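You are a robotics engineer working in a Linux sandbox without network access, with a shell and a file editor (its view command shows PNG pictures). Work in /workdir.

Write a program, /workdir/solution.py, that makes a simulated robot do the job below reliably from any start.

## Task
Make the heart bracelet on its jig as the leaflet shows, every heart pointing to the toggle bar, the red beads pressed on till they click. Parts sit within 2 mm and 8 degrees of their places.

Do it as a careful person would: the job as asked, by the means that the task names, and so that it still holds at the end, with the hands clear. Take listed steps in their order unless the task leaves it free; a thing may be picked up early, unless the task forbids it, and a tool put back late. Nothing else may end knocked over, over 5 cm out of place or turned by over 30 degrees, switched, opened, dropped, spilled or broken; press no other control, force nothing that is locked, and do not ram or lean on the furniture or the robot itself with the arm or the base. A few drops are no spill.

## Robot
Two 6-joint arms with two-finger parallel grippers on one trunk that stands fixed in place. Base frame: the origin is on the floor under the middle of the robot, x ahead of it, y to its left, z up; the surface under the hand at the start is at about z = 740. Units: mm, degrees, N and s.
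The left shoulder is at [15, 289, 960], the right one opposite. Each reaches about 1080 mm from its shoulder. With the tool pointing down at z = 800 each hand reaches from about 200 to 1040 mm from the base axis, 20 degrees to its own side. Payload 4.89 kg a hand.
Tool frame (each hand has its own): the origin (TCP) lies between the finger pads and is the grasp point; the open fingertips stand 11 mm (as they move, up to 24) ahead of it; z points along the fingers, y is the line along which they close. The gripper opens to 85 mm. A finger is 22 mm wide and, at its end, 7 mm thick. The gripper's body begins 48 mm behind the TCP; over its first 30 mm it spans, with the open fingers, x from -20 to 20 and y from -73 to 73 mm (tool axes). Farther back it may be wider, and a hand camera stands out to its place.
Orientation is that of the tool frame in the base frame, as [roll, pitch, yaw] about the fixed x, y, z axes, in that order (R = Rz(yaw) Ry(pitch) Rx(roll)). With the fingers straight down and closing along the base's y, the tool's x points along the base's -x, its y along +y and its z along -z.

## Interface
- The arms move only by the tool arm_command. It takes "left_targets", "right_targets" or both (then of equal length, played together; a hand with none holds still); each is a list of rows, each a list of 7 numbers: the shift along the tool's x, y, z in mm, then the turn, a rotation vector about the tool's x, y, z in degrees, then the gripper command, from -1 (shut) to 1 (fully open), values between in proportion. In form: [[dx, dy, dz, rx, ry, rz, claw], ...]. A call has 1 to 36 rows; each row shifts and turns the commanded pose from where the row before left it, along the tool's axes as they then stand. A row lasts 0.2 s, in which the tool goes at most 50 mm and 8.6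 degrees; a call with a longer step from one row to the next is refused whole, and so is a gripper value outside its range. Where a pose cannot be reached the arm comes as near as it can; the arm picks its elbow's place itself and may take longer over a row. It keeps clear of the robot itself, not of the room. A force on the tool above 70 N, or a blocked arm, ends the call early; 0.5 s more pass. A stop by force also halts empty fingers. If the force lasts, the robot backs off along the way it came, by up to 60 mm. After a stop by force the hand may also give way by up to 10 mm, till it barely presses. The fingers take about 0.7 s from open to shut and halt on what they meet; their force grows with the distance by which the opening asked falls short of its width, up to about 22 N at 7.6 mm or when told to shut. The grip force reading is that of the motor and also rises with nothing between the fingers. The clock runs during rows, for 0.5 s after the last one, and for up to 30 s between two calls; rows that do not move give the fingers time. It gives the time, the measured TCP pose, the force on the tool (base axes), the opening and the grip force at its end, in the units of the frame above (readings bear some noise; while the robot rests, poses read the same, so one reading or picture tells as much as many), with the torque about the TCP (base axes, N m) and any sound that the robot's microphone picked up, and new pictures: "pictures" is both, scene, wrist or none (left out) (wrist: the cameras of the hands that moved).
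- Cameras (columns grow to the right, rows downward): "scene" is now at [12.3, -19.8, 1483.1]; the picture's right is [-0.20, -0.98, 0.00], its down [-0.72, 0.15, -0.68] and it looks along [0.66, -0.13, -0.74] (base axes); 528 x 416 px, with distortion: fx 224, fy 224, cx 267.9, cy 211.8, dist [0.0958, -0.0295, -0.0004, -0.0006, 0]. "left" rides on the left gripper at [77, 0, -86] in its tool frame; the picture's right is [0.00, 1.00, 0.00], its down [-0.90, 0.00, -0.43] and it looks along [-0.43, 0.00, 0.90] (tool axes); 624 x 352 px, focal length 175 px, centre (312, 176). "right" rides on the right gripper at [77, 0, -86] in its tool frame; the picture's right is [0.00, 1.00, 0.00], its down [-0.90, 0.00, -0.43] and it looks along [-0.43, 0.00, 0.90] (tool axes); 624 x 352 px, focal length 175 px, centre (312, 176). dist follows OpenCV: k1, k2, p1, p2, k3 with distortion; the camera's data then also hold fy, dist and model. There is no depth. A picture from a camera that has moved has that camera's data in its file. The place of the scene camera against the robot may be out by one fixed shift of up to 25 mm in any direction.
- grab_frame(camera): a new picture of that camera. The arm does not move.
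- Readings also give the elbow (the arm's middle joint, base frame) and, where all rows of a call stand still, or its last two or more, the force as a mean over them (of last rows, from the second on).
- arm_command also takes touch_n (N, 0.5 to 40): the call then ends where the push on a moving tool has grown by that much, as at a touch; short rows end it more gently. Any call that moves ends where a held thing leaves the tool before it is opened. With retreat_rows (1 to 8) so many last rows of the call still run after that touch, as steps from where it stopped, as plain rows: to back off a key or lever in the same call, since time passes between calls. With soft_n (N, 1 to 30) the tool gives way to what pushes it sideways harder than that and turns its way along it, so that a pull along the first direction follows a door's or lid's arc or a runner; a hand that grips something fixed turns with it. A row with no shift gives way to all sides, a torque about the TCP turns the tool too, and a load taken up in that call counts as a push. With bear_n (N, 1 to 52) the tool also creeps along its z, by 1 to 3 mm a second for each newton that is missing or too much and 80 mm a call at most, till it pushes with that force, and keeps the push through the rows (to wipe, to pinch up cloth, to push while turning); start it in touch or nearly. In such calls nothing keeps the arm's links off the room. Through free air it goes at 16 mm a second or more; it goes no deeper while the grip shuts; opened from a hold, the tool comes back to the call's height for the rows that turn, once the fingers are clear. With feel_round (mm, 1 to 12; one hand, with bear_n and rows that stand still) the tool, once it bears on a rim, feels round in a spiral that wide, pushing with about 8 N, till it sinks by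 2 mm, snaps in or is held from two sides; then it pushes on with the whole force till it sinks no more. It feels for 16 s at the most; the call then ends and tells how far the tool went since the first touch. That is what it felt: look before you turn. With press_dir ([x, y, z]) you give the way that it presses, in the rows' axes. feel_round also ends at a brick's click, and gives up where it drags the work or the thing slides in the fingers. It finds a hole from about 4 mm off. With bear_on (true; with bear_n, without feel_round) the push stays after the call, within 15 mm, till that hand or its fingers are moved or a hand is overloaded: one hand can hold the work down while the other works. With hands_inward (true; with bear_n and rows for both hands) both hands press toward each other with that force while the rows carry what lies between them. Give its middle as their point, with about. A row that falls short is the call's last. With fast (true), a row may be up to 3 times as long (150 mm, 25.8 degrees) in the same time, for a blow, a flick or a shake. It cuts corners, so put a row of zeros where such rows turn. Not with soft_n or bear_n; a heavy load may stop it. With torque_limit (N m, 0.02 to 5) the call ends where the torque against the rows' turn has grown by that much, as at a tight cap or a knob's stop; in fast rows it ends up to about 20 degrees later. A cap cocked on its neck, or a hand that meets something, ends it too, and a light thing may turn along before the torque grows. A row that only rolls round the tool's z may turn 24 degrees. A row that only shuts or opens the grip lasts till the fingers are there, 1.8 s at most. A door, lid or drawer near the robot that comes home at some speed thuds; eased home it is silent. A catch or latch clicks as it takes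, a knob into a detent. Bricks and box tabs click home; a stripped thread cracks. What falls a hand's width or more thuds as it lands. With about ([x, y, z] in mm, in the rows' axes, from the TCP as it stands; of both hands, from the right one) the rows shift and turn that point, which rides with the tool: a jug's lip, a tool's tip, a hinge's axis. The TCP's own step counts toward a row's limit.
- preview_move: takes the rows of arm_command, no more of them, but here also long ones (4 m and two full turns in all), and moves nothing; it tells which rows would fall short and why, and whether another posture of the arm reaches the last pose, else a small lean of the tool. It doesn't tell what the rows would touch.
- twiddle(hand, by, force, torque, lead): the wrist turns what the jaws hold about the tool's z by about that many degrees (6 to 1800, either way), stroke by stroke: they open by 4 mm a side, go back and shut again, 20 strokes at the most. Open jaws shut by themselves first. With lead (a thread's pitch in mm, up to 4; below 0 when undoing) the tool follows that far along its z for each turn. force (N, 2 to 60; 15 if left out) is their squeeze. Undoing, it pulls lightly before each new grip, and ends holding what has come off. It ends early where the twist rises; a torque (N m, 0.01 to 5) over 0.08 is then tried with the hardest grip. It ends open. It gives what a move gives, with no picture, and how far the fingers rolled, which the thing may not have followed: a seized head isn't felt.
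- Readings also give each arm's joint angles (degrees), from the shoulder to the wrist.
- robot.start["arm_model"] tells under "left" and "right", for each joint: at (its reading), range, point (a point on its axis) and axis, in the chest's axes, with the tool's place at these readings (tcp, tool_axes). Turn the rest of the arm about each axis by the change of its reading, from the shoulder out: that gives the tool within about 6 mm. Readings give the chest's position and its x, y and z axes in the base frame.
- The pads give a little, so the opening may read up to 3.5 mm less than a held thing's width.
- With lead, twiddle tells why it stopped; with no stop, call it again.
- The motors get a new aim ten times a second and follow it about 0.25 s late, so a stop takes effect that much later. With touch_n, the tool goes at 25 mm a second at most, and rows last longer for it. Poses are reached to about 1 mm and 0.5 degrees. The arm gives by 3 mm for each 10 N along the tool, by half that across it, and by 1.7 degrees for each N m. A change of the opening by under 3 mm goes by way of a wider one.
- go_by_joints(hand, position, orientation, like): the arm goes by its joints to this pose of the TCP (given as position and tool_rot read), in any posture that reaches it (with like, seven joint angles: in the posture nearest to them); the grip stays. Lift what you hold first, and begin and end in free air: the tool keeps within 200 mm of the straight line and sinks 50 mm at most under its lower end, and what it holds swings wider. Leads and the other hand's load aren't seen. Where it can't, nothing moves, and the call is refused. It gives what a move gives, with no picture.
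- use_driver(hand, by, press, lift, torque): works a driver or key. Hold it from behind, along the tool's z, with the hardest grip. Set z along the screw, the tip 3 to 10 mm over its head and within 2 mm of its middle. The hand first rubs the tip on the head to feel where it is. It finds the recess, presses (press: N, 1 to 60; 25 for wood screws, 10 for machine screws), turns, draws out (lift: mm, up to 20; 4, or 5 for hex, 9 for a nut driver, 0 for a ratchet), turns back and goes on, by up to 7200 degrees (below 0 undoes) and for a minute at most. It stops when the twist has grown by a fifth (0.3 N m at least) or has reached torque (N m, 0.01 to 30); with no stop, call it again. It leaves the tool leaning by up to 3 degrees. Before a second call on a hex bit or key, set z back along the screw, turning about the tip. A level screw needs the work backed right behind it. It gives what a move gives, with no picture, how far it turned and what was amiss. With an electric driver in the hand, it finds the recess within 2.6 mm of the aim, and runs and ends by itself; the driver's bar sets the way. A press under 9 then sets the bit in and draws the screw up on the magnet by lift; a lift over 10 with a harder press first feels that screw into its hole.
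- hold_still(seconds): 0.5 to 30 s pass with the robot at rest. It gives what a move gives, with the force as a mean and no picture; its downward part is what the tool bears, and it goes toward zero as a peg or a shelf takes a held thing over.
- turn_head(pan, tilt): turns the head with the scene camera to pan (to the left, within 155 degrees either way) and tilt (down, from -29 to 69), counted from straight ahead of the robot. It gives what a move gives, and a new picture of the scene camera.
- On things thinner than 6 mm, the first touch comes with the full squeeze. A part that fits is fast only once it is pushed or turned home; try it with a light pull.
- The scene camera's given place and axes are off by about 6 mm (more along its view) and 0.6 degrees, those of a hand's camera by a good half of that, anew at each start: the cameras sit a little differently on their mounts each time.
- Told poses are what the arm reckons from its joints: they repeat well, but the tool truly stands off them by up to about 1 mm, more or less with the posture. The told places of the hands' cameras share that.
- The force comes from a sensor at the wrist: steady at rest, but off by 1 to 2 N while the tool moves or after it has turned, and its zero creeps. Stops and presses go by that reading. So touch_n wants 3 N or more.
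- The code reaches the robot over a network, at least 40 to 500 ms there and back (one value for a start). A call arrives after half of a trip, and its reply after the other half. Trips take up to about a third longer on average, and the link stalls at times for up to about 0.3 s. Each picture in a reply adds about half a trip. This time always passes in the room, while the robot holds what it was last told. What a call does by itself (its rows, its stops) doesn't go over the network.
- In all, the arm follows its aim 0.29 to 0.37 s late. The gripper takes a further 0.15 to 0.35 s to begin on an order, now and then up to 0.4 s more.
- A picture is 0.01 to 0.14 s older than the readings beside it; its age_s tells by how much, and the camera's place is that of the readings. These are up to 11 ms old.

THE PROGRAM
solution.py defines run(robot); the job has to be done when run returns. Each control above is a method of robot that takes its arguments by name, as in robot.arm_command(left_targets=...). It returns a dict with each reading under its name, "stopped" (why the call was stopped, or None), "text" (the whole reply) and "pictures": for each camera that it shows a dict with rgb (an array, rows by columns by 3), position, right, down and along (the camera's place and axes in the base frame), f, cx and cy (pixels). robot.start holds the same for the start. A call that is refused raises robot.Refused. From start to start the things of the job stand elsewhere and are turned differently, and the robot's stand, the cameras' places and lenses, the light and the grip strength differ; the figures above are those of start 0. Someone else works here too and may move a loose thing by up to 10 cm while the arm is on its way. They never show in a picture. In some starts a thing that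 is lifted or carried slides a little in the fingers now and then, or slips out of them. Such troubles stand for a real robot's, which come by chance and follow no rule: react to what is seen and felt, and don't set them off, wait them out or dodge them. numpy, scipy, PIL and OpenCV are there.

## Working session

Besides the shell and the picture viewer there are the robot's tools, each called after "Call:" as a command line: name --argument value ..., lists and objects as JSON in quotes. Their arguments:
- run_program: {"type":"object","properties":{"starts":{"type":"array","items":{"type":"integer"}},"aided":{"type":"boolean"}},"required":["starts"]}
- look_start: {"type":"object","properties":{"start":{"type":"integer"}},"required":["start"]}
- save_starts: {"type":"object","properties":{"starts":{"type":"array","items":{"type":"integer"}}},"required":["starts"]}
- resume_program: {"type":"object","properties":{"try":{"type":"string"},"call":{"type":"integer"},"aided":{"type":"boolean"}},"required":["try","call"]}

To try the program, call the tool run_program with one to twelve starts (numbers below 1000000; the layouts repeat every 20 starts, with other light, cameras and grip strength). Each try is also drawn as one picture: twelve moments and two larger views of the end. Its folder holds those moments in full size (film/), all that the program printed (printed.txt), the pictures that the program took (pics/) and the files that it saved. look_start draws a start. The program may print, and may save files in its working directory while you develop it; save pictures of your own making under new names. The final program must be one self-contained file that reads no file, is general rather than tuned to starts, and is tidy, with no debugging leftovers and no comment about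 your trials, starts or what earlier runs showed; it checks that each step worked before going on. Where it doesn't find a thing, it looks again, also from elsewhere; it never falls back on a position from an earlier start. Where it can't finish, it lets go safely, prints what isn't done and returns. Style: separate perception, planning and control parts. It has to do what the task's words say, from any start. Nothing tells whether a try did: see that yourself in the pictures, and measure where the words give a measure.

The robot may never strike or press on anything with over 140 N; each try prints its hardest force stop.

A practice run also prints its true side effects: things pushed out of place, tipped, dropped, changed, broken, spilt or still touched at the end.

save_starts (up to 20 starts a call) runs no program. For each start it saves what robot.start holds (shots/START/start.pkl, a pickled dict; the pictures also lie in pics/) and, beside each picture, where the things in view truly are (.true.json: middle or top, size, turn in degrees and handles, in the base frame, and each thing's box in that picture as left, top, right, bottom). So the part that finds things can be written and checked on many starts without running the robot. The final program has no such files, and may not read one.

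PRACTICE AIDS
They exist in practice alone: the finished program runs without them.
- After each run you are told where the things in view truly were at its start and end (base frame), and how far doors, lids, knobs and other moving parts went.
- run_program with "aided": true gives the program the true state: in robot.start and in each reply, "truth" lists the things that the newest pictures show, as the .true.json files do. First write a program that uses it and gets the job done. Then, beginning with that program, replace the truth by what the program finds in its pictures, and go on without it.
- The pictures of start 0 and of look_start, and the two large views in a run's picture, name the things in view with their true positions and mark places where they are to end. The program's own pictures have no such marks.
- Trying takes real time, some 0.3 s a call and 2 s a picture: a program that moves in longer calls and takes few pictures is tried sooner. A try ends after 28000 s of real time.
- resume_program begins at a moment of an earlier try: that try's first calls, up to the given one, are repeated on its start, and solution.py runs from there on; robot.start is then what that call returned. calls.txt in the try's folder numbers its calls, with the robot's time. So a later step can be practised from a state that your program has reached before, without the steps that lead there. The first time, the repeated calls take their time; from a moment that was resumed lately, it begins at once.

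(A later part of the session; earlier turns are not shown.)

```bash
mkdir -p /workdir/dev && cd /workdir && cat > dev/base.py <<'EOF'
import numpy as np, pickle, json
from scipy.spatial.transform import Rotation as Rot
np.set_printoptions(precision=2, suppress=True, linewidth=200)

DOWN = np.array([[-1.,0,0],[0,1,0],[0,0,-1]])
def Rz(d): return Rot.from_euler('z', d, degrees=True).as_matrix()
def Ry(d): return Rot.from_euler('y', d, degrees=True).as_matrix()
def Rx(d): return Rot.from_euler('x', d, degrees=True).as_matrix()
def claw(mm): return float(np.clip(mm/85*2-1,-1,1))

class Arm:
    def __init__(s, robot, hand):
        s.robot=robot; s.hand=hand; s.last=robot.start
        s.p=np.array(robot.start[hand+'_position'],float)
        s.R=Rot.from_euler('xyz',robot.start[hand+'_tool_rot'],degrees=True).as_matrix()
        s.g=claw(robot.start[hand+'_opening'])
    def meas(s):
        return np.array(s.last[s.hand+'_position'],float), Rot.from_euler('xyz',s.last[s.hand+'_tool_rot'],degrees=True).as_matrix()
    def rows(s,p,R,g,step=40,rstep=8):
        rv=Rot.from_matrix(s.R.T@R).as_rotvec(degrees=True)
        n=int(max(1,np.ceil(np.linalg.norm(p-s.p)/step),np.ceil(np.linalg.norm(rv)/rstep)))
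        out=[];Rc=s.R.copy();dR=Rot.from_rotvec(rv/n,degrees=True).as_matrix()
        for i in range(n):
            out.append([*(Rc.T@((p-s.p)/n)),*(rv/n),g]);Rc=Rc@dR
        return [[float(v) for v in r] for r in out]
    def go(s,p=None,R=None,mm=None,step=40,pictures=None,wait=0,show=True,**kw):
        p=s.p if p is None else np.array(p,float); R=s.R if R is None else R
        if mm is not None: s.g=claw(mm)
        rows=s.rows(p,R,s.g,step)+[[0,0,0,0,0,0,s.g]]*wait
        while rows:
            k=dict(kw)
            if pictures and len(rows)<=36: k['pictures']=pictures
            s.last=s.robot.arm_command(**{s.hand+'_targets':rows[:36]},**k); rows=rows[36:]
            if s.last['stopped']: break
        s.p=p.copy();s.R=R
        if s.last['stopped']:
            s.p,_=s.meas()
        if show: s.show()
        return s.last
    def show(s):
        r=s.last;h=s.hand
        print(f"t={r['time']:.1f} {h} cmd={s.p} pos={r[h+'_position']} rot={r[h+'_tool_rot']} F={r[h+'_force']} open={r[h+'_opening']} gf={r[h+'_grasp_force']} stop={r['stopped']}")
LOG=[]
def keep(tag,r):
    LOG.append((tag,r)); pickle.dump(LOG,open('log.pkl','wb'))
EOF
cat > dev/e1.py <<'EOF'
def run(robot):
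    J=np.array([640.,70,0])
    L=Arm(robot,'left');R=Arm(robot,'right')
    R.go([500,-350,1050])
    # leaflet
    for tag,dp,tilt in [('leaf0',[90,0,950],50),('leaf1',[170,-80,980],50),('leaf2',[170,80,980],50),('leaf3',[150,-80,890],50),('leaf4',[150,80,890],50)]:
        r=L.go(J+dp,Ry(-tilt)@DOWN,pictures='wrist',wait=2);keep(tag,r)
    print(r['text'])
    L.go(J+[0,100,900],DOWN)
    for tag,dp in [('jig0',[0,0,860]),('jig1',[0,0,812]),('jig2',[0,60,812]),('h0',[25,165,800]),('h1',[25,225,800]),('h2',[-55,135,800]),('h3',[-55,315,800])]:
        r=L.go(J+dp,DOWN,pictures='wrist',wait=2);keep(tag,r)
    L.go(J+[-55,315,950])
    for tag,dp in [('s0',[-30,-250,900]),('s1',[-55,-232,800]),('c1',[25,-232,800])]:
        r=R.go(J+dp,DOWN,pictures='wrist',wait=2);keep(tag,r)
    print(json.dumps(r['truth']))
    R.go(J+[-55,-315,950])
EOF
cat dev/base.py dev/e1.py > solution.py
```

```text
(no output)
```

Call:
run_program --starts '[1]' --aided true

```text
start 1: the program ran to its end; ended at 42 s after 19 calls; force stops 0; side effects: none; picture: runs/003_start1/film.png
truly, at the start (base frame, mm): gold heart link middle [665.0, 355.0, 762.0], turned -180.0 degrees; copper heart link middle [665.0, 295.0, 762.0], turned -180.0 degrees; silver heart link middle [665.0, 235.0, 762.0], turned -180.0 degrees; copper heart link middle [585.0, 325.0, 762.0], turned -180.0 degrees; gold heart link middle [585.0, 265.0, 762.0], turned -180.0 degrees; toggle bar middle [587.0, 205.0, 762.0], turned -180.0 degrees; toggle ring middle [585.0, 385.0, 762.0], turned 180.0 degrees; cap bead middle [665.0, -198.0, 766.0], turned -90.0 degrees; cap bead middle [665.0, -234.0, 766.0], turned -90.0 degrees; cap bead middle [665.0, -270.0, 766.0], turned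 -90.0 degrees; bracelet jig middle [640.0, 70.0, 765.0], turned -90.0 degrees; work board middle [650.0, 70.0, 750.0], turned -90.0 degrees; leaflet middle [920.0, 70.0, 873.0], turned -90.0 degrees
truly, at the end (base frame, mm): link stud middle [585.0, -90.0, 765.0], turned -90.0 degrees; link stud middle [585.0, -126.0, 765.0], turned -90.0 degrees; link stud middle [585.0, -162.0, 765.0], turned -90.0 degrees; link stud middle [585.0, -198.0, 765.0], turned -90.0 degrees; link stud middle [585.0, -234.0, 765.0], turned -90.0 degrees; link stud middle [585.0, -270.0, 765.0], turned -90.0 degrees; gold heart link middle [665.0, 355.0, 762.0], turned -180.0 degrees; copper heart link middle [665.0, 295.0, 762.0], turned -180.0 degrees; silver heart link middle [665.0, 235.0, 762.0], turned -180.0 degrees; copper heart link middle [585.0, 325.0, 762.0], turned -180.0 degrees; gold heart link middle [585.0, 265.0, 762.0], turned -180.0 degrees; toggle bar middle [587.0, 205.0, 762.0], turned -180.0 degrees; toggle ring middle [585.0, 385.0, 762.0], turned 180.0 degrees; cap bead middle [665.0, -90.0, 766.0], turned -90.0 degrees; cap bead middle [665.0, -126.0, 766.0], turned -90.0 degrees; cap bead middle [665.0, -162.0, 766.0], turned -90.0 degrees
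  800.] pos=[665.0, -161.4, 800.1] rot=[180.0, 0.0, -180.0] F=[-0.7, 0.0, 0.0] open=85.1 gf=0.1 stop=None
[{"name": "link stud", "centre": [585.0, -90.0, 765.0], "size": [10.0, 10.0, 13.0], "yaw": -90.0, "tilt": 0, "foot_top_z": [759.0, 772.0]}, {"name": "link stud", "centre": [585.0, -126.0, 765.0], "size": [10.0, 10.0, 13.0], "yaw": -90.0, "tilt": 0, "foot_top_z": [759.0, 772.0]}, {"name": "link stud", "centre": [585.0, -162.0, 765.0], "size": [10.0, 10.0, 13.0], "yaw": -90.0, "tilt": 0, "foot_top_z": [759.0, 772.0]}, {"name": "link stud", "centre": [585.0, -198.0, 765.0], "size": [10.0, 10.0, 13.0], "yaw": -90.0, "tilt": 0, "foot_top_z": [759.0, 772.0]}, {"name": "link stud", "centre": [585.0, -234.0, 765.0], "size": [10.0, 10.0, 13.0], "yaw": -90.0, "tilt": 0, "foot_top_z": [759.0, 772.0]}, {"name": "link stud", "centre": [585.0, -270.0, 765.0], "size": [10.0, 10.0, 13.0], "yaw": -90.0, "tilt": 0, "foot_top_z": [759.0, 772.0]}, {"name": "gold heart link", "centre": [665.0, 355.0, 762.0], "size": [41.0, 29.0, 2.0], "yaw": -180.0, "tilt": 0, "foot_top_z": [761.0, 763.0]}, {"name": "silver heart link", "centre": [665.0, 235.0, 762.0], "size": [41.0, 29.0, 2.0], "yaw": -180.0, "tilt": 0, "foot_top_z": [761.0, 763.0]}, {"name": "copper heart link", "centre": [585.0, 325.0, 762.0], "size": [41.0, 29.0, 2.0], "yaw": -180.0, "tilt": 0, "foot_top_z": [761.0, 763.0]}, {"name": "gold heart link", "centre": [585.0, 265.0, 762.0], "size": [41.0, 29.0, 2.0], "yaw": -180.0, "tilt": 0, "foot_top_z": [761.0, 763.0]}, {"name": "toggle bar", "centre": [587.0, 205.0, 762.0], "size": [23.0, 24.0, 2.0], "yaw": -180.0, "tilt": 0, "foot_top_z": [761.0, 763.0]}, {"name": "toggle ring", "centre": [585.0, 385.0, 762.0], "size": [26.0, 18.0, 2.0], "yaw": 180.0, "tilt": 0, "foot_top_z": [761.0,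 763.0]}, {"name": "cap bead", "centre": [665.0, -90.0, 766.0], "size": [12.0, 12.0, 10.0], "yaw": -90.0, "tilt": 0, "foot_top_z": [761.0, 771.0]}, {"name": "cap bead", "centre": [665.0, -126.0, 766.0], "size": [12.0, 12.0, 10.0], "yaw": -90.0, "tilt": 0, "foot_top_z": [761.0, 771.0]}, {"name": "cap bead", "centre": [665.0, -162.0, 766.0], "size": [12.0, 12.0, 10.0], "yaw": -90.0, "tilt": 0, "foot_top_z": [761.0, 771.0]}, {"name": "cap bead", "centre": [665.0, -198.0, 766.0], "size": [12.0, 12.0, 10.0], "yaw": -90.0, "tilt": 0, "foot_top_z": [761.0, 771.0]}]
t=42.0 right cmd=[ 585. -245.  950.] pos=[584.8, -245.3, 950.0] rot=[179.9, 0.2, 180.0] F=[-0.6, 0.4, -0.1] open=85.1 gf=0.1 stop=None
```

```bash
cd /workdir; ls runs/003_start1 runs/003_start1/pics; cat runs/003_start1/calls.txt | cut -c1-200; cat runs/003_start1/printed.txt | cut -c1-220
cat > dev/mont.py <<'EOF'
import sys
from PIL import Image
def mont(files,out,cols=2,scale=2,rot=True,crop=None):
    ims=[Image.open(f).convert('RGB') for f in files]
    if crop: ims=[i.crop(crop) for i in ims]
    if rot: ims=[i.rotate(180) for i in ims]
    ims=[i.resize((int(i.width*scale),int(i.height*scale)),Image.BICUBIC) for i in ims]
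    w=max(i.width for i in ims);h=max(i.height for i in ims)
    W=Image.new('RGB',(w*cols,h*((len(ims)+cols-1)//cols)))
    for k,i in enumerate(ims): W.paste(i,(w*(k%cols),h*(k//cols)))
    W.save(out)
EOF
python3 -c "
import sys,glob;sys.path.insert(0,'dev')
from mont import mont
f=sorted(glob.glob('runs/003_start1/pics/*_left.png'))
print(f)
mont(f[1:6],'pics/leaf.png',2,1.5)
"
```

```text
runs/003_start1:
calls.txt
film
film.png
log.pkl
pics
printed.txt
solution.py

runs/003_start1/pics:
000_left.json
000_left.png
000_right.json
000_right.png
000_scene.json
000_scene.png
002_left.json
002_left.png
003_left.json
003_left.png
005_left.json
005_left.png
006_left.json
006_left.png
007_left.json
007_left.png
010_left.json
010_left.png
011_left.json
011_left.png
013_left.json
013_left.png
014_left.json
014_left.png
015_left.json
015_left.png
017_left.json
017_left.png
018_left.json
018_left.png
021_right.json
021_right.png
022_right.json
022_right.png
023_right.json
023_right.png
1 1.4 s arm_command
2 4.2 s arm_command
3 6.4 s arm_command
4 8.8 s arm_command
5 11.3 s arm_command
6 13.7 s arm_command
7 16.2 s arm_command
8 18.1 s arm_command
9 20.1 s arm_command
10 22.0 s arm_command
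11 24.2 s arm_command
12 26.1 s arm_command
13 28.4 s arm_command
14 31.0 s arm_command
15 32.9 s arm_command
16 35.7 s arm_command
17 37.9 s arm_command
18 39.8 s arm_command
19 42.0 s arm_command
t=1.4 right cmd=[ 500. -350. 1050.] pos=[499.9, -349.8, 1049.9] rot=[179.8, 0.0, -180.0] F=[-0.2, 0.6, 0.2] open=85.1 gf=0.1 stop=None
t=4.2 left cmd=[730.  70. 950.] pos=[729.7, 70.8, 950.4] rot=[-179.8, 50.0, -179.6] F=[-0.3, -1.8, -0.8] open=85.1 gf=0.0 stop=None
t=6.4 left cmd=[810. -10. 980.] pos=[809.7, -10.0, 980.1] rot=[-179.7, 50.0, -179.6] F=[-0.4, -1.8, -1.1] open=85.1 gf=0.1 stop=None
t=8.8 left cmd=[810. 150. 980.] pos=[809.9, 150.0, 979.5] rot=[-179.7, 50.0, -179.6] F=[-0.2, -2.5, -1.1] open=85.1 gf=0.1 stop=None
t=11.3 left cmd=[790. -10. 890.] pos=[790.0, -9.6, 890.3] rot=[-179.7, 50.0, -179.6] F=[0.2, -2.2, -1.1] open=85.1 gf=0.0 stop=None
t=13.7 left cmd=[790. 150. 890.] pos=[789.6, 150.3, 890.3] rot=[-179.7, 50.0, -179.6] F=[-0.4, -2.2, -1.1] open=85.1 gf=0.1 stop=None
time: 13.7
left_position: [789.6, 150.3, 890.3]
left_tool_rot: [-179.7, 50.0, -179.6]
left_force: [-0.4, -2.2, -1.1]
left_mean force: [-0.57, -1.92, -1.19]
left_moment: [0.26, -0.11, 0.25]
left_opening: 85.1
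left_grasp_force: 0.1
left_joint angles: [13.6, 41.8, 0.0, 99.7, 190.7, 100.4, 9.1]
left_elbow: [332.8, 345.9, 1277.2]
right_position: [500.1, -349.7, 1049.8]
right_tool_rot: [180.0, 0.0, -180.0]
right_force: [-0.2, -0.2, -0.2]
right_mean force: [-0.36, -0.02, 0.05]
right_moment: [0.0, -0.03, 0.0]
right_opening: 85.1
right_grasp_force: 0.0
right_joint angles: [-8.4, -7.7, 0.0, 110.8, 103.2, 90.0, -8.4]
right_elbow: [4.9, -405.0, 1380.9]
left joints allow a turn about the tool's z of: [180.0, -160.0]
chest position: [0.1, -0.1, 960.0]
chest axes: [[1.0, 0.0001, 0.0], [-0.0001, 1.0, 0.0], [0.0, 0.0, 1.0]]
head pan, tilt: [1.7, 49.4]
t=16.2 left cmd=[640. 170. 900.] pos=[639.2, 170.0, 900.2] rot=[179.8, 0.1, -179.8] F=[0.5, 0.1, -0.3] open=85.1 gf=0.1 stop=None
t=18.1 left cmd=[640.  70. 860.] pos=[639.8, 70.4, 860.1] rot=[179.8, 0.0, -179.8] F=[-0.1, 0.2, 0.0] open=85.1 gf=0.1 stop=None
t=20.1 left cmd=[640.  70. 812.] pos=[640.1, 70.2, 812.0] rot=[179.8, 0.0, -179.8] F=[-0.1, -0.1, 0.0] open=85.1 gf=0.0 stop=None
t=22.0 left cmd=[640. 130. 812.] pos=[639.8, 130.6, 812.5] rot=[179.8, 0.0, -179.8] F=[-0.2, 0.3, 0.0] open=85.1 gf=0.1 stop=None
t=24.2 left cmd=[665. 235. 800.] pos=[664.6, 235.5, 800.0] rot=[-180.0, 0.0, -179.8] F=[0.3, 0.0, -0.2] open=85.1 gf=0.0 stop=None
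t=26.1 left cmd=[665. 295. 800.] pos=[664.9, 296.0, 799.8] rot=[-180.0, 0.0, -179.8] F=[-0.1, -0.1, 0.4] open=85.1 gf=0.1 stop=None
t=28.4 left cmd=[585. 205. 800.] pos=[584.6, 205.7, 800.0] rot=[-180.0, 0.0, -179.8] F=[0.3, 0.4, -0.1] open=85.1 gf=0.2 stop=None
t=31.0 left cmd=[585. 385. 800.] pos=[584.9, 385.7, 800.3] rot=[-180.0, 0.0, -179.8] F=[0.0, 0.0, -0.1] open=85.1 gf=0.1 stop=None
t=32.9 left cmd=[585. 385. 950.] pos=[584.4, 385.5, 949.9] rot=[-180.0, 0.1, -179.8] F=[0.0, 0.4, -0.2] open=85.1 gf=0.1 stop=None
t=35.7 right cmd=[ 610. -180.  900.] pos=[609.8, -180.0, 899.5] rot=[180.0, 0.0, -180.0] F=[-0.6, 0.2, -0.1] open=85.1 gf=0.1 stop=None
t=37.9 right cmd=[ 585. -162.  800.] pos=[584.5, -161.6, 799.8] rot=[180.0, 0.0, -180.0] F=[-0.3, 0.0, 0.4] open=85.1 gf=0.0 stop=None
t=39.8 right cmd=[ 665. -162.  800.] pos=[665.0, -161.4, 800.1] rot=[180.0, 0.0, -180.0] F=[-0.7, 0.0, 0.0] open=85.1 gf=0.1 stop=None
[{"name": "link stud", "centre": [585.0, -90.0, 765.0], "size": [10.0, 10.0, 13.0], "yaw": -90.0, "tilt": 0, "foot_top_z": [759.0, 772.0]}, {"name": "link stud", "centre": [585.0, -126.0, 765.0], "size": [10.0, 10.0, 13.
t=42.0 right cmd=[ 585. -245.  950.] pos=[584.8, -245.3, 950.0] rot=[179.9, 0.2, 180.0] F=[-0.6, 0.4, -0.1] open=85.1 gf=0.1 stop=None
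['runs/003_start1/pics/000_left.png', 'runs/003_start1/pics/002_left.png', 'runs/003_start1/pics/003_left.png', 'runs/003_start1/pics/005_left.png', 'runs/003_start1/pics/006_left.png', 'runs/003_start1/pics/007_left.png', 'runs/003_start1/pics/010_left.png', 'runs/003_start1/pics/011_left.png', 'runs/003_start1/pics/013_left.png', 'runs/003_start1/pics/014_left.png', 'runs/003_start1/pics/015_left.png', 'runs/003_start1/pics/017_left.png', 'runs/003_start1/pics/018_left.png']
```

View /workdir/pics/leaf.png

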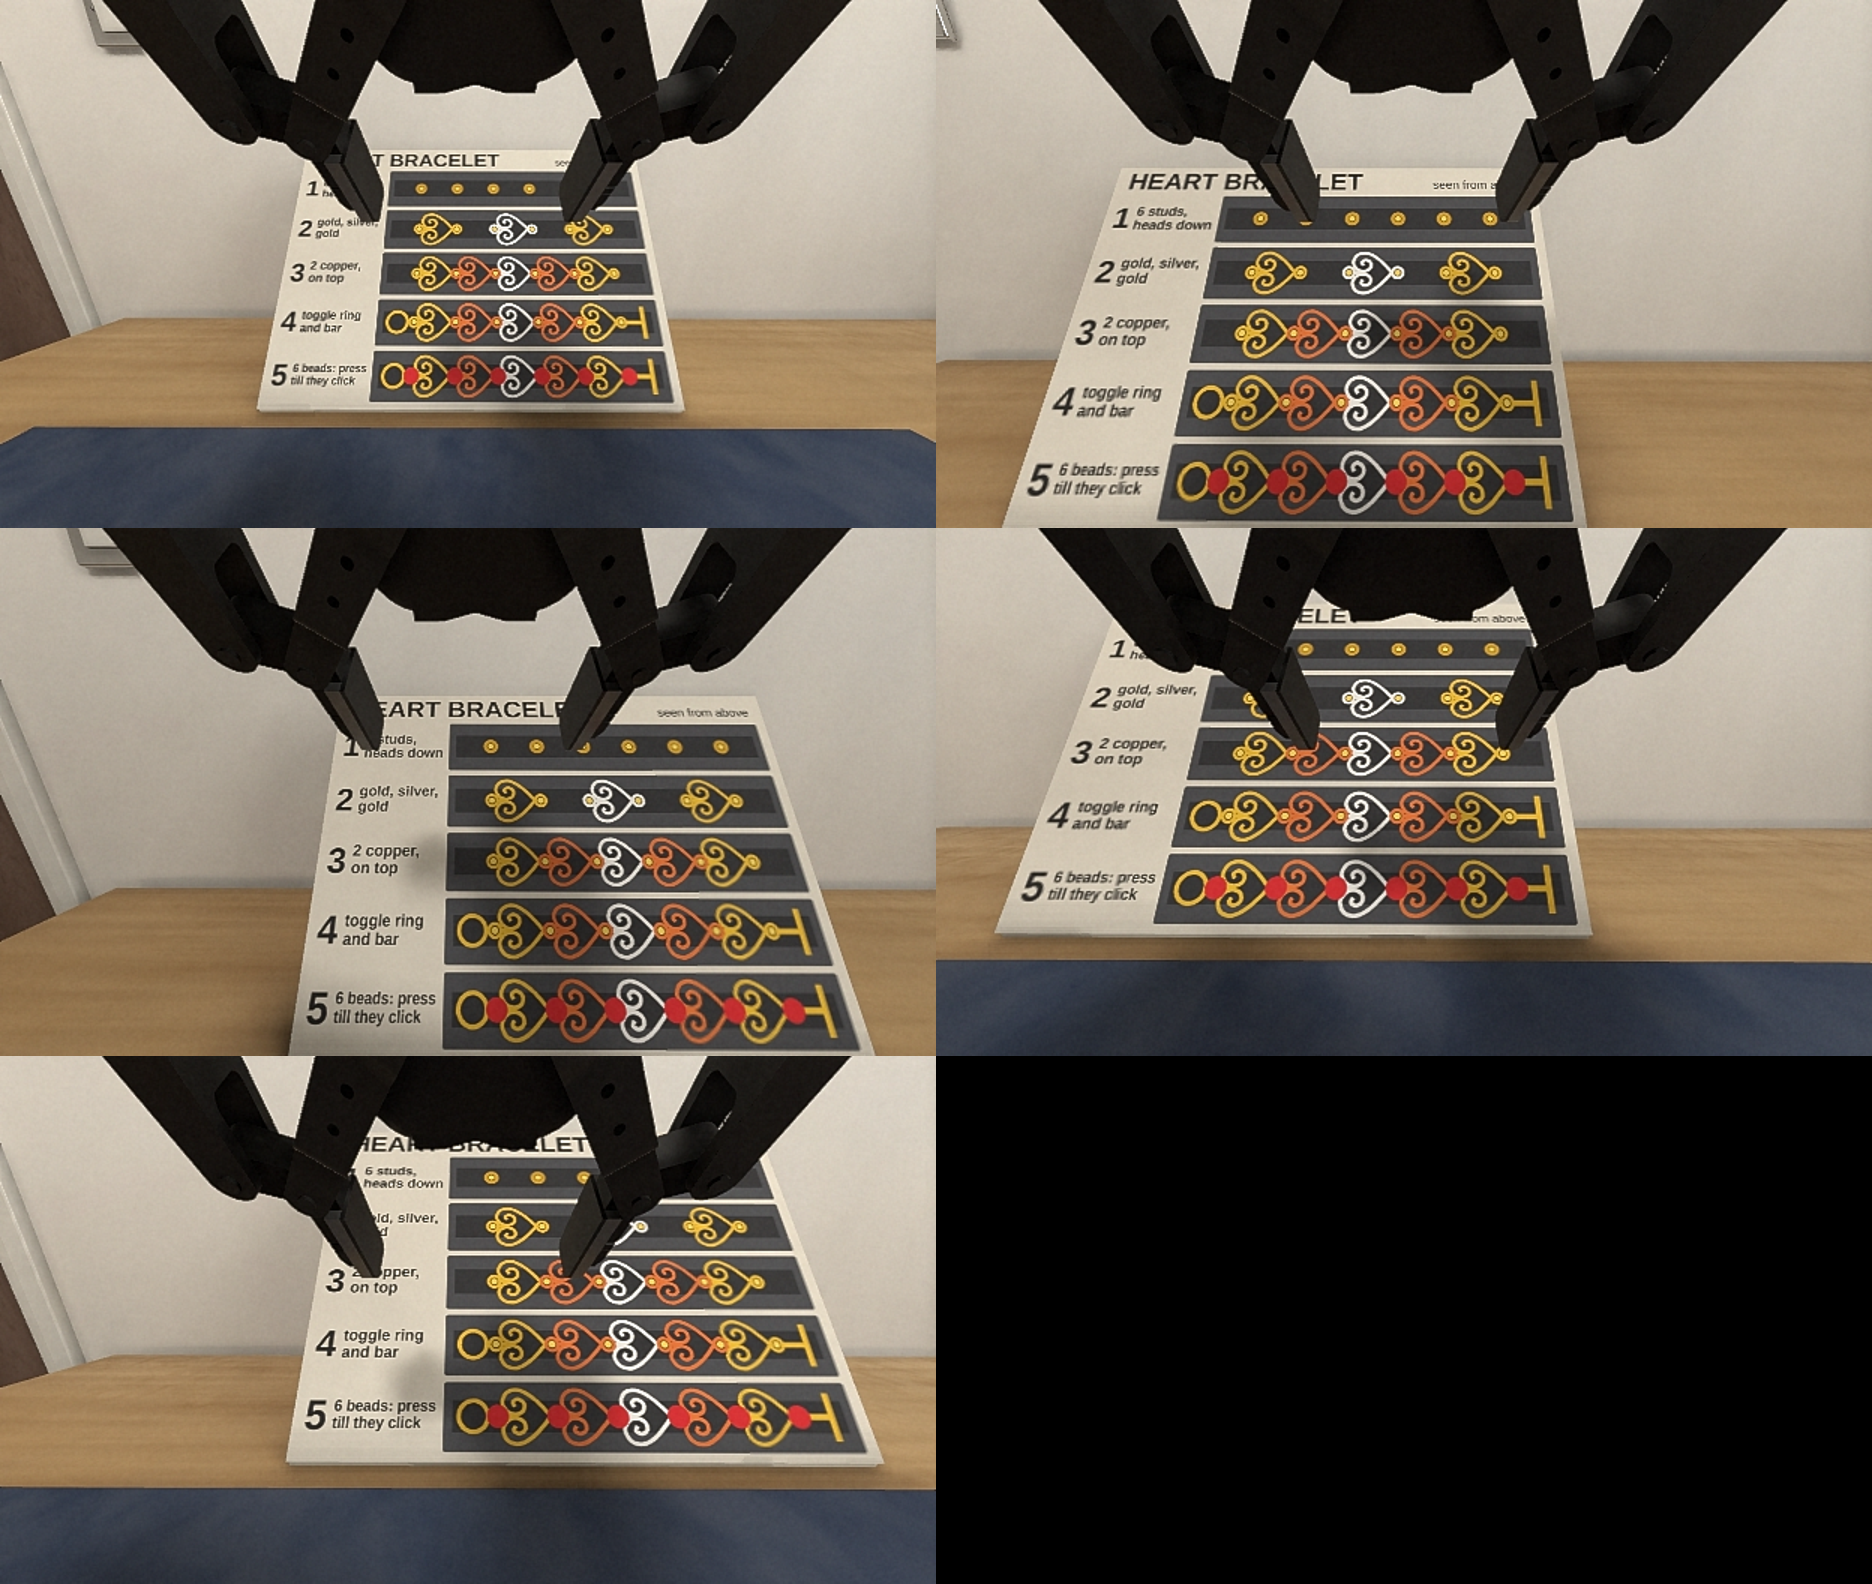

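```bash
cd /workdir; python3 -c "
import sys,glob;sys.path.insert(0,'dev')
from mont import mont
f=sorted(glob.glob('runs/003_start1/pics/*_left.png'))
mont(f[7:9],'pics/a.png',1,2.5,crop=(40,0,584,260))
mont([f[10],f[11],f[12]],'pics/b.png',1,3,crop=(100,20,524,240))
f=sorted(glob.glob('runs/003_start1/pics/*_right.png'))
mont(f[2:],'pics/c.png',1,3,crop=(100,20,524,240))
"
```

```text
(no output)
```

View /workdir/pics/a.png

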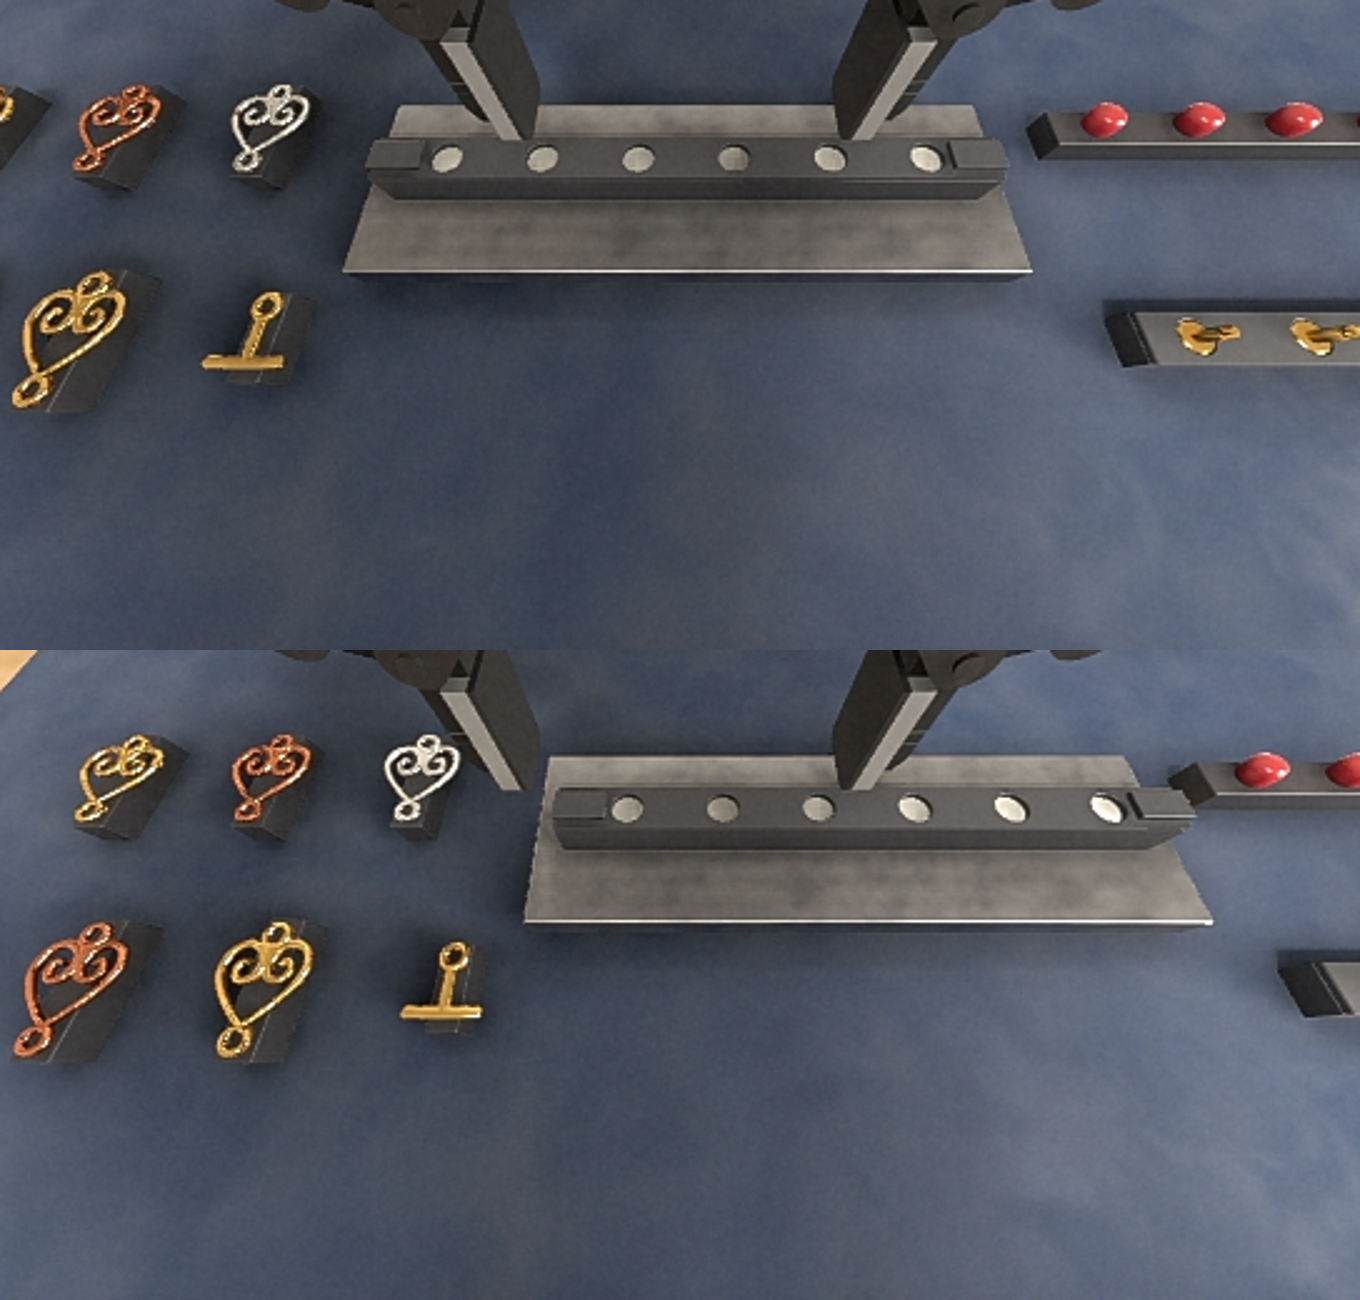

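View /workdir/pics/b.png

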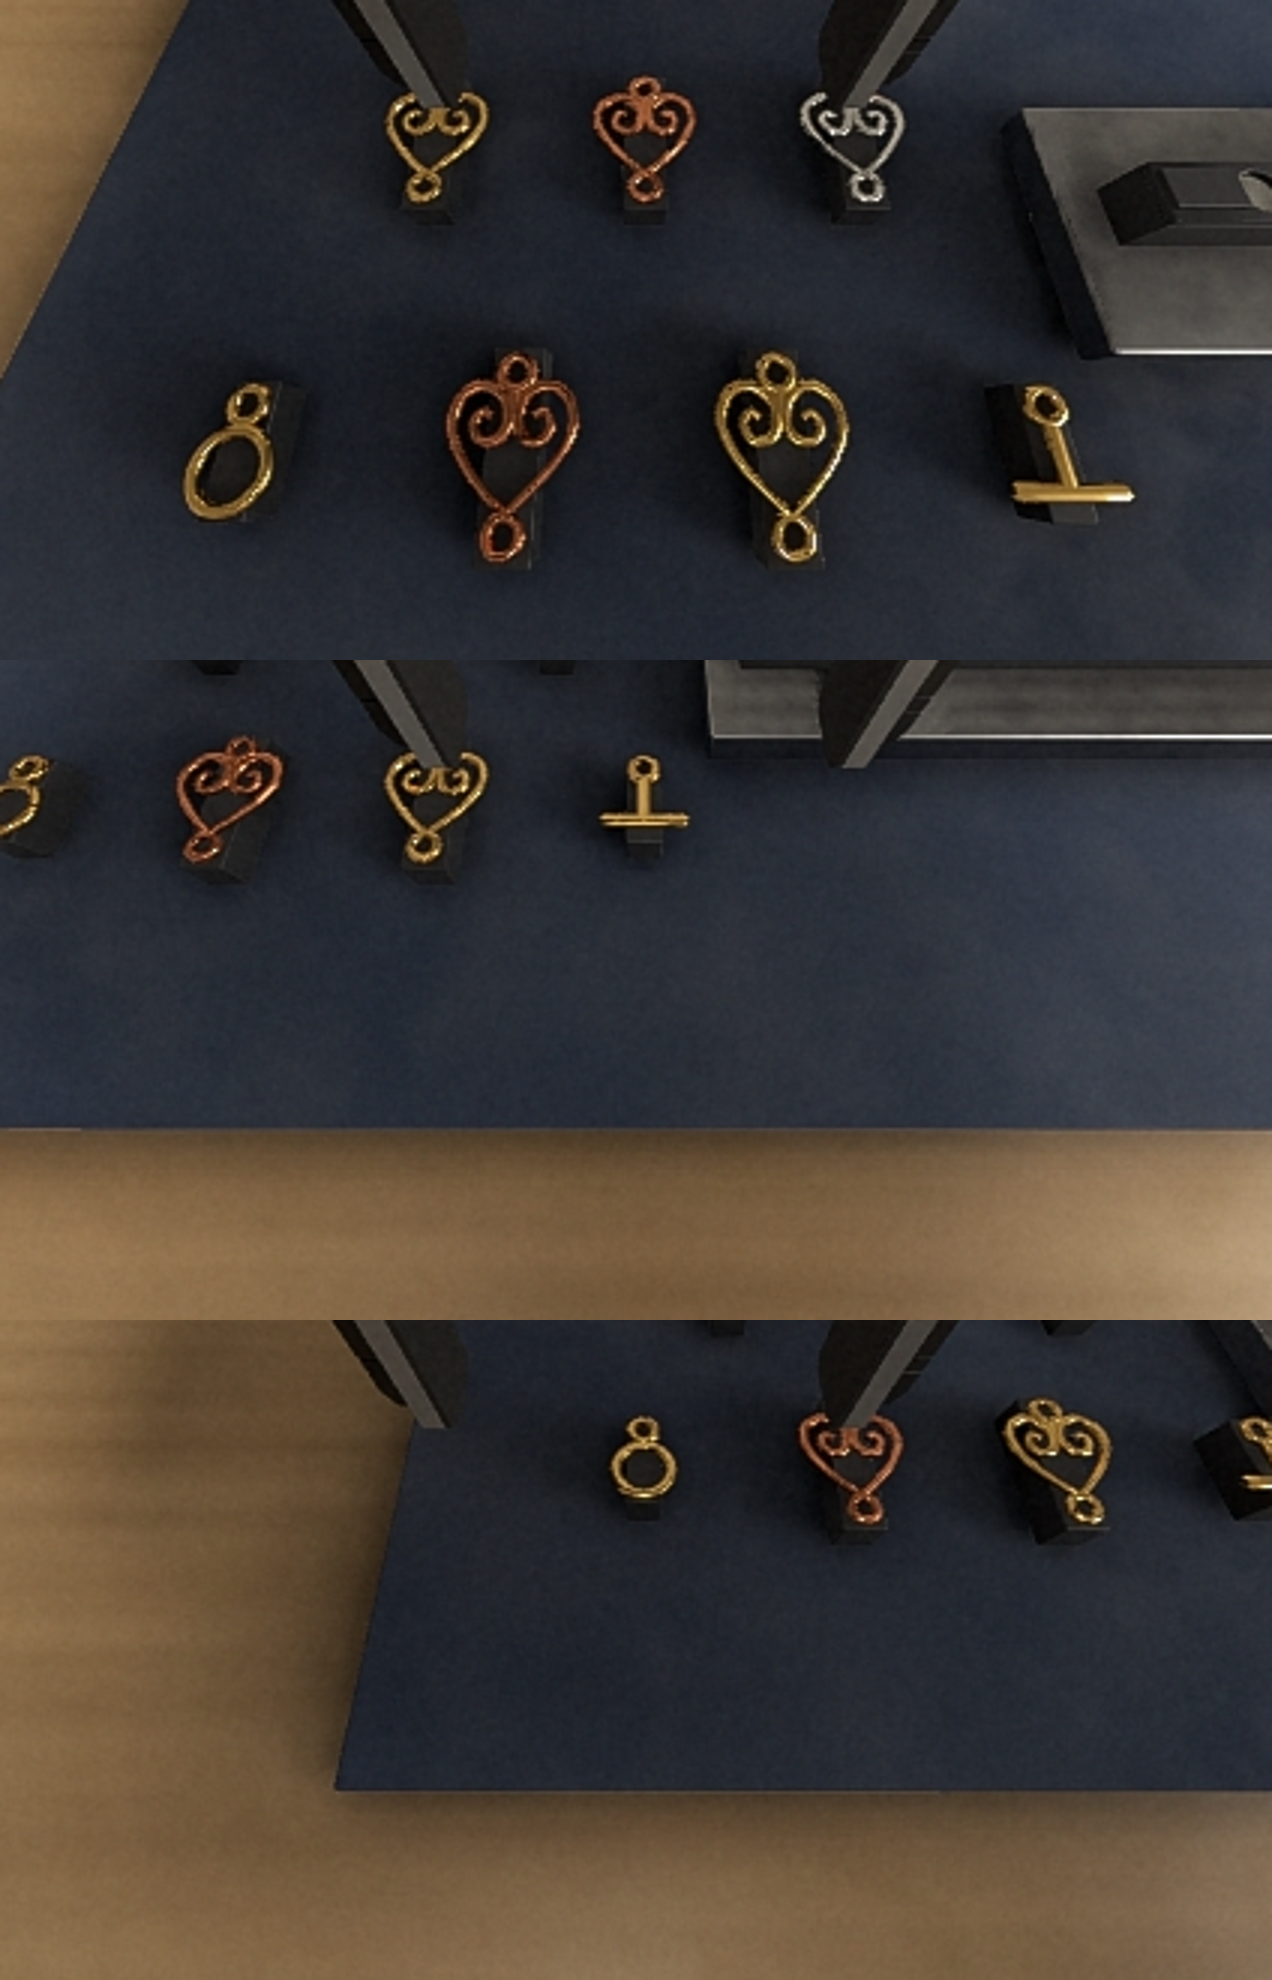

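View /workdir/pics/c.png

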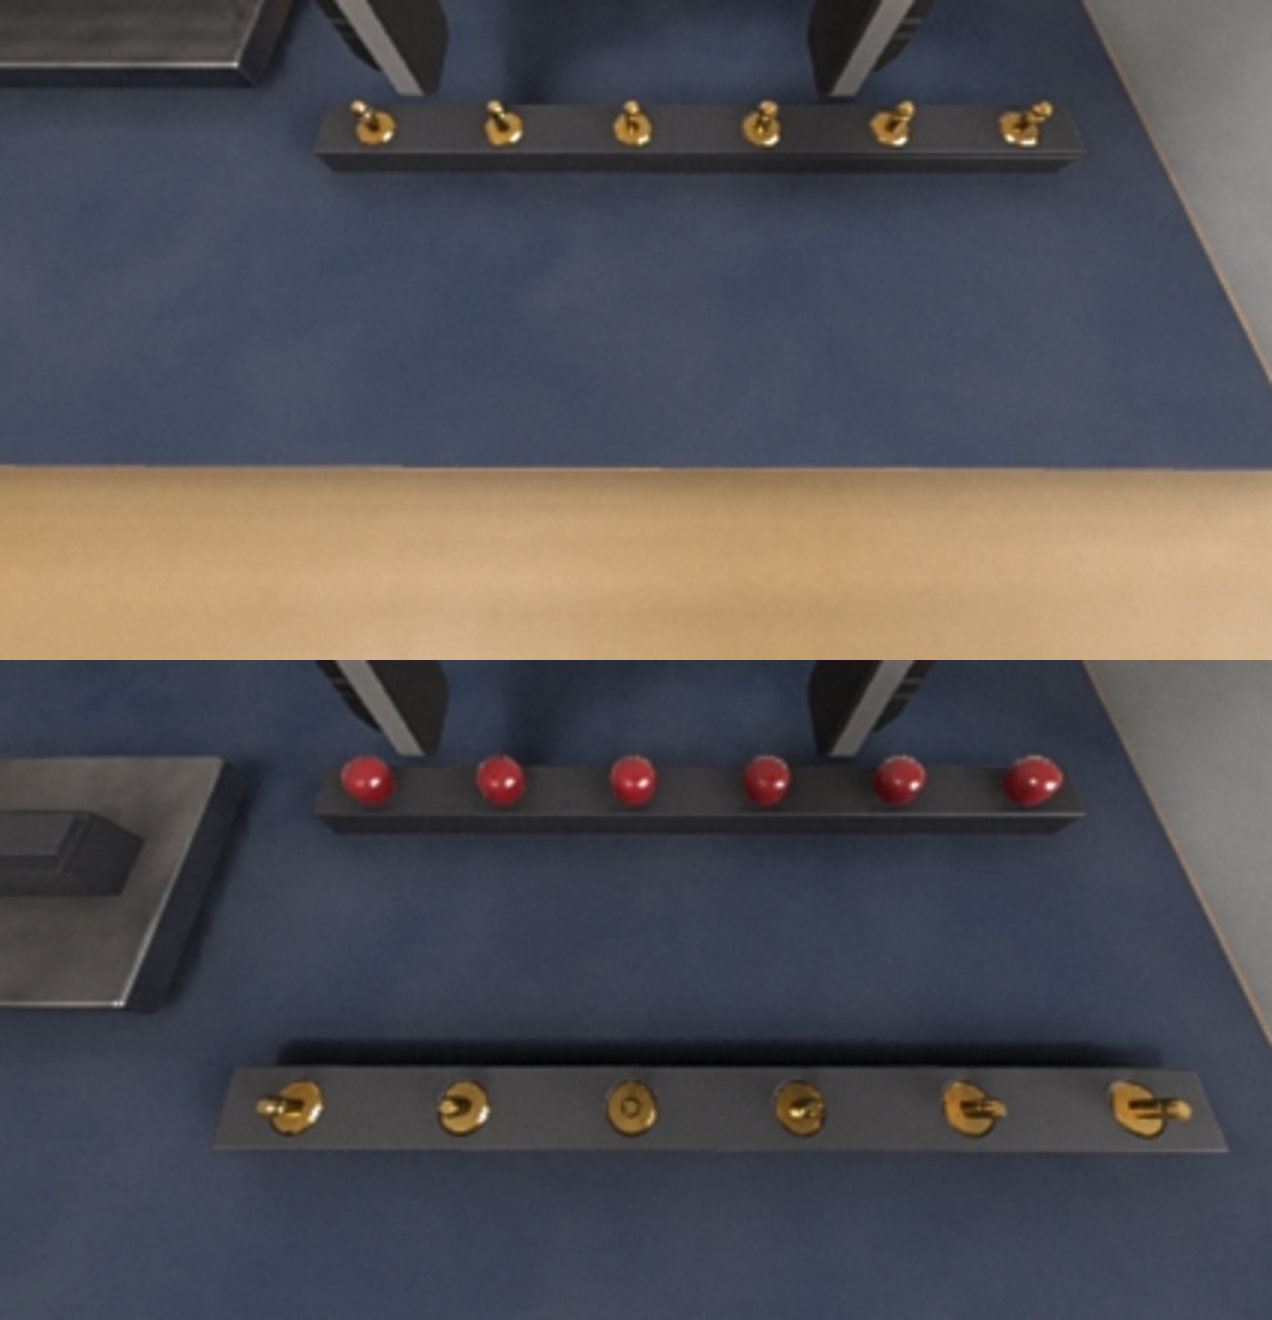

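```bash
cd /workdir && cat > dev/e2.py <<'EOF'
CAM=np.array([77.,0,-86])
def run(robot):
    J=np.array([640.,70,0])
    L=Arm(robot,'left');R=Arm(robot,'right')
    def camgo(A,tag,c,tilt,yaw=0,**k):
        Rr=Rz(yaw)@Ry(-tilt)@DOWN
        r=A.go(J+c-Rr@CAM,Rr,pictures='wrist',wait=2,**k);keep(tag,r)
    R.go(J+[0,-250,900],Ry(-45)@DOWN)
    camgo(R,'stud_side',[-95,-232,800],50)
    camgo(R,'stud_side2',[-85,-232,790],55)
    camgo(R,'bead_side',[-10,-232,795],55)
    camgo(R,'stud_top',[-55,-232,830],10)
    R.go(J+[0,-250,900],DOWN)
    for mm in [60,40,29,20,12,3,0]:
        keep(f'f{mm}',R.go(J+[-200,-250,850],mm=mm,wait=6,pictures='wrist'))
    R.go(J+[-100,-400,950])
    L.go(J+[0,200,900],Ry(-45)@DOWN)
    camgo(L,'heart_top',[-62,195,825],15)
    camgo(L,'bar_top',[-62,135,825],15)
    camgo(L,'ring_top',[-62,315,825],15)
    camgo(L,'heart_side',[-105,195,800],50)
    L.go(J+[0,200,900])
    camgo(L,'jig_side',[-35,77,810],50)
    camgo(L,'jig_side2',[-35,-77,810],50)
    camgo(L,'jig_side3',[-45,0,795],62)
    camgo(L,'jig_top',[-10,77,850],15)
    camgo(L,'jig_top2',[-10,-77,850],15)
    L.go(J+[0,200,950],DOWN)
EOF
cat dev/base.py dev/e2.py > solution.py
```

```text
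(no output)
```

Call:
run_program --starts '[1]' --aided true

```text
start 1: the program ran to its end; ended at 64 s after 26 calls; force stops 0; side effects: none; picture: runs/004_start1/film.png
truly, at the start (base frame, mm): gold heart link middle [665.0, 355.0, 762.0], turned -180.0 degrees; copper heart link middle [665.0, 295.0, 762.0], turned -180.0 degrees; silver heart link middle [665.0, 235.0, 762.0], turned -180.0 degrees; copper heart link middle [585.0, 325.0, 762.0], turned -180.0 degrees; gold heart link middle [585.0, 265.0, 762.0], turned -180.0 degrees; toggle bar middle [587.0, 205.0, 762.0], turned -180.0 degrees; toggle ring middle [585.0, 385.0, 762.0], turned 180.0 degrees; cap bead middle [665.0, -198.0, 766.0], turned -90.0 degrees; cap bead middle [665.0, -234.0, 766.0], turned -90.0 degrees; cap bead middle [665.0, -270.0, 766.0], turned -90.0 degrees; bracelet jig middle [640.0, 70.0, 765.0], turned -90.0 degrees; work board middle [650.0, 70.0, 750.0], turned -90.0 degrees; leaflet middle [920.0, 70.0, 873.0], turned -90.0 degrees
truly, at the end (base frame, mm): link stud middle [581.0, -2.0, 765.0], turned -90.0 degrees; link stud middle [581.0, -38.0, 765.0], turned -90.0 degrees; link stud middle [582.0, -74.0, 765.0], turned -90.0 degrees; link stud middle [583.0, -110.0, 765.0], turned -90.0 degrees; link stud middle [583.0, -146.0, 765.0], turned -90.0 degrees; cap bead middle [661.0, -1.0, 766.0], turned -90.0 degrees; cap bead middle [662.0, -37.0, 766.0], turned -90.0 degrees; cap bead middle [662.0, -73.0, 766.0], turned -90.0 degrees; cap bead middle [663.0, -109.0, 766.0], turned -90.0 degrees; cap bead middle [663.0, -145.0, 766.0], turned -89.0 degrees; cap bead middle [664.0, -181.0, 766.0], turned -89.0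 degrees; bracelet jig middle [635.0, 158.0, 765.0], turned -89.0 degrees; work board middle [645.0, 158.0, 750.0], turned -89.0 degrees; leaflet middle [920.0, 70.0, 873.0], turned -90.0 degrees; teal t-shirt middle [487.0, -720.0, 762.0], its own corners (two of the hem, then the upper outer ends) [[436.0, -743.0, 743.0], [491.0, -714.0, 742.0], [519.0, -782.0, 741.0], [443.0, -605.0, 741.0]], the middle of its top edge [532.0, -685.0, 742.0], 22% lying open
] F=[0.0, 0.4, 0.1] open=40.3 gf=0.0 stop=None
t=21.9 right cmd=[ 440. -180.  850.] pos=[440.2, -179.7, 850.2] rot=[-180.0, 0.0, 179.8] F=[-0.1, 0.2, 0.3] open=29.2 gf=0.0 stop=None
t=25.0 right cmd=[ 440. -180.  850.] pos=[440.2, -179.7, 850.2] rot=[-180.0, 0.0, 179.8] F=[-0.2, 0.3, 0.2] open=20.3 gf=0.0 stop=None
t=27.9 right cmd=[ 440. -180.  850.] pos=[440.2, -179.7, 850.2] rot=[-180.0, 0.0, 179.8] F=[-0.3, 0.0, -0.1] open=12.4 gf=0.0 stop=None
t=30.9 right cmd=[ 440. -180.  850.] pos=[440.2, -179.7, 850.2] rot=[-180.0, 0.0, 179.8] F=[0.0, 0.1, 0.1] open=2.9 gf=0.0 stop=None
t=33.4 right cmd=[ 440. -180.  850.] pos=[440.2, -179.7, 850.2] rot=[-180.0, 0.0, 179.8] F=[-0.3, 0.2, 0.2] open=0.0 gf=25.7 stop=None
t=35.8 right cmd=[ 540. -330.  950.] pos=[540.0, -329.8, 950.3] rot=[179.9, 0.0, 179.9] F=[-0.6, 0.4, -0.1] open=0.0 gf=25.2 stop=None
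t=38.0 left cmd=[640. 270. 900.] pos=[640.0, 270.1, 900.9] rot=[-179.8, 44.8, 180.0] F=[-0.6, -2.0, -0.5] open=85.1 gf=0.0 stop=None
t=40.2 left cmd=[674.63 265.   761.86] pos=[674.2, 265.6, 762.3] rot=[179.8, 14.8, 179.9] F=[-0.2, -0.3, 0.0] open=85.1 gf=0.1 stop=None
t=42.1 left cmd=[674.63 205.   761.86] pos=[675.7, 211.0, 762.3] rot=[179.6, 14.9, 179.9] F=[0.9, 18.0, 0.4] open=85.7 gf=0.5 stop=None
t=44.7 left cmd=[674.63 385.   761.86] pos=[674.3, 377.9, 762.9] rot=[-179.2, 14.9, -179.9] F=[-0.1, -20.3, 2.2] open=85.7 gf=0.1 stop=None
t=47.3 left cmd=[650.37 265.   803.71] pos=[650.1, 265.1, 803.9] rot=[-179.7, 50.0, -179.6] F=[-0.2, -1.9, -0.9] open=85.1 gf=0.1 stop=None
t=49.0 left cmd=[640. 270. 900.] pos=[639.8, 270.3, 900.2] rot=[-179.7, 50.0, -179.6] F=[-0.1, -2.3, -1.6] open=85.1 gf=0.0 stop=None
t=51.4 left cmd=[720.37 147.   813.71] pos=[719.8, 146.7, 813.9] rot=[-179.8, 50.0, -179.7] F=[-0.2, -2.0, -0.9] open=85.1 gf=0.1 stop=None
t=53.8 left cmd=[720.37  -7.   813.71] pos=[720.5, -6.7, 814.3] rot=[-179.8, 50.1, -179.7] F=[-0.4, -1.7, -0.7] open=85.1 gf=0.1 stop=None
t=55.7 left cmd=[707.08  70.   822.61] pos=[706.8, 70.4, 823.3] rot=[179.7, 61.8, 179.8] F=[-0.4, -2.8, -1.4] open=85.1 gf=0.0 stop=None
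t=58.5 left cmd=[726.63 147.   786.86] pos=[726.8, 147.4, 786.8] rot=[-179.8, 14.9, -179.8] F=[-0.5, -0.3, -0.3] open=85.1 gf=0.1 stop=None
t=60.8 left cmd=[726.63  -7.   786.86] pos=[726.4, -6.9, 787.0] rot=[-179.9, 14.9, -179.8] F=[0.0, -0.3, -0.8] open=85.1 gf=0.1 stop=None
t=63.8 left cmd=[640. 270. 950.] pos=[639.5, 270.5, 950.2] rot=[-179.9, 0.3, 179.8] F=[0.1, -0.1, 0.2] open=85.1 gf=0.1 stop=None
```

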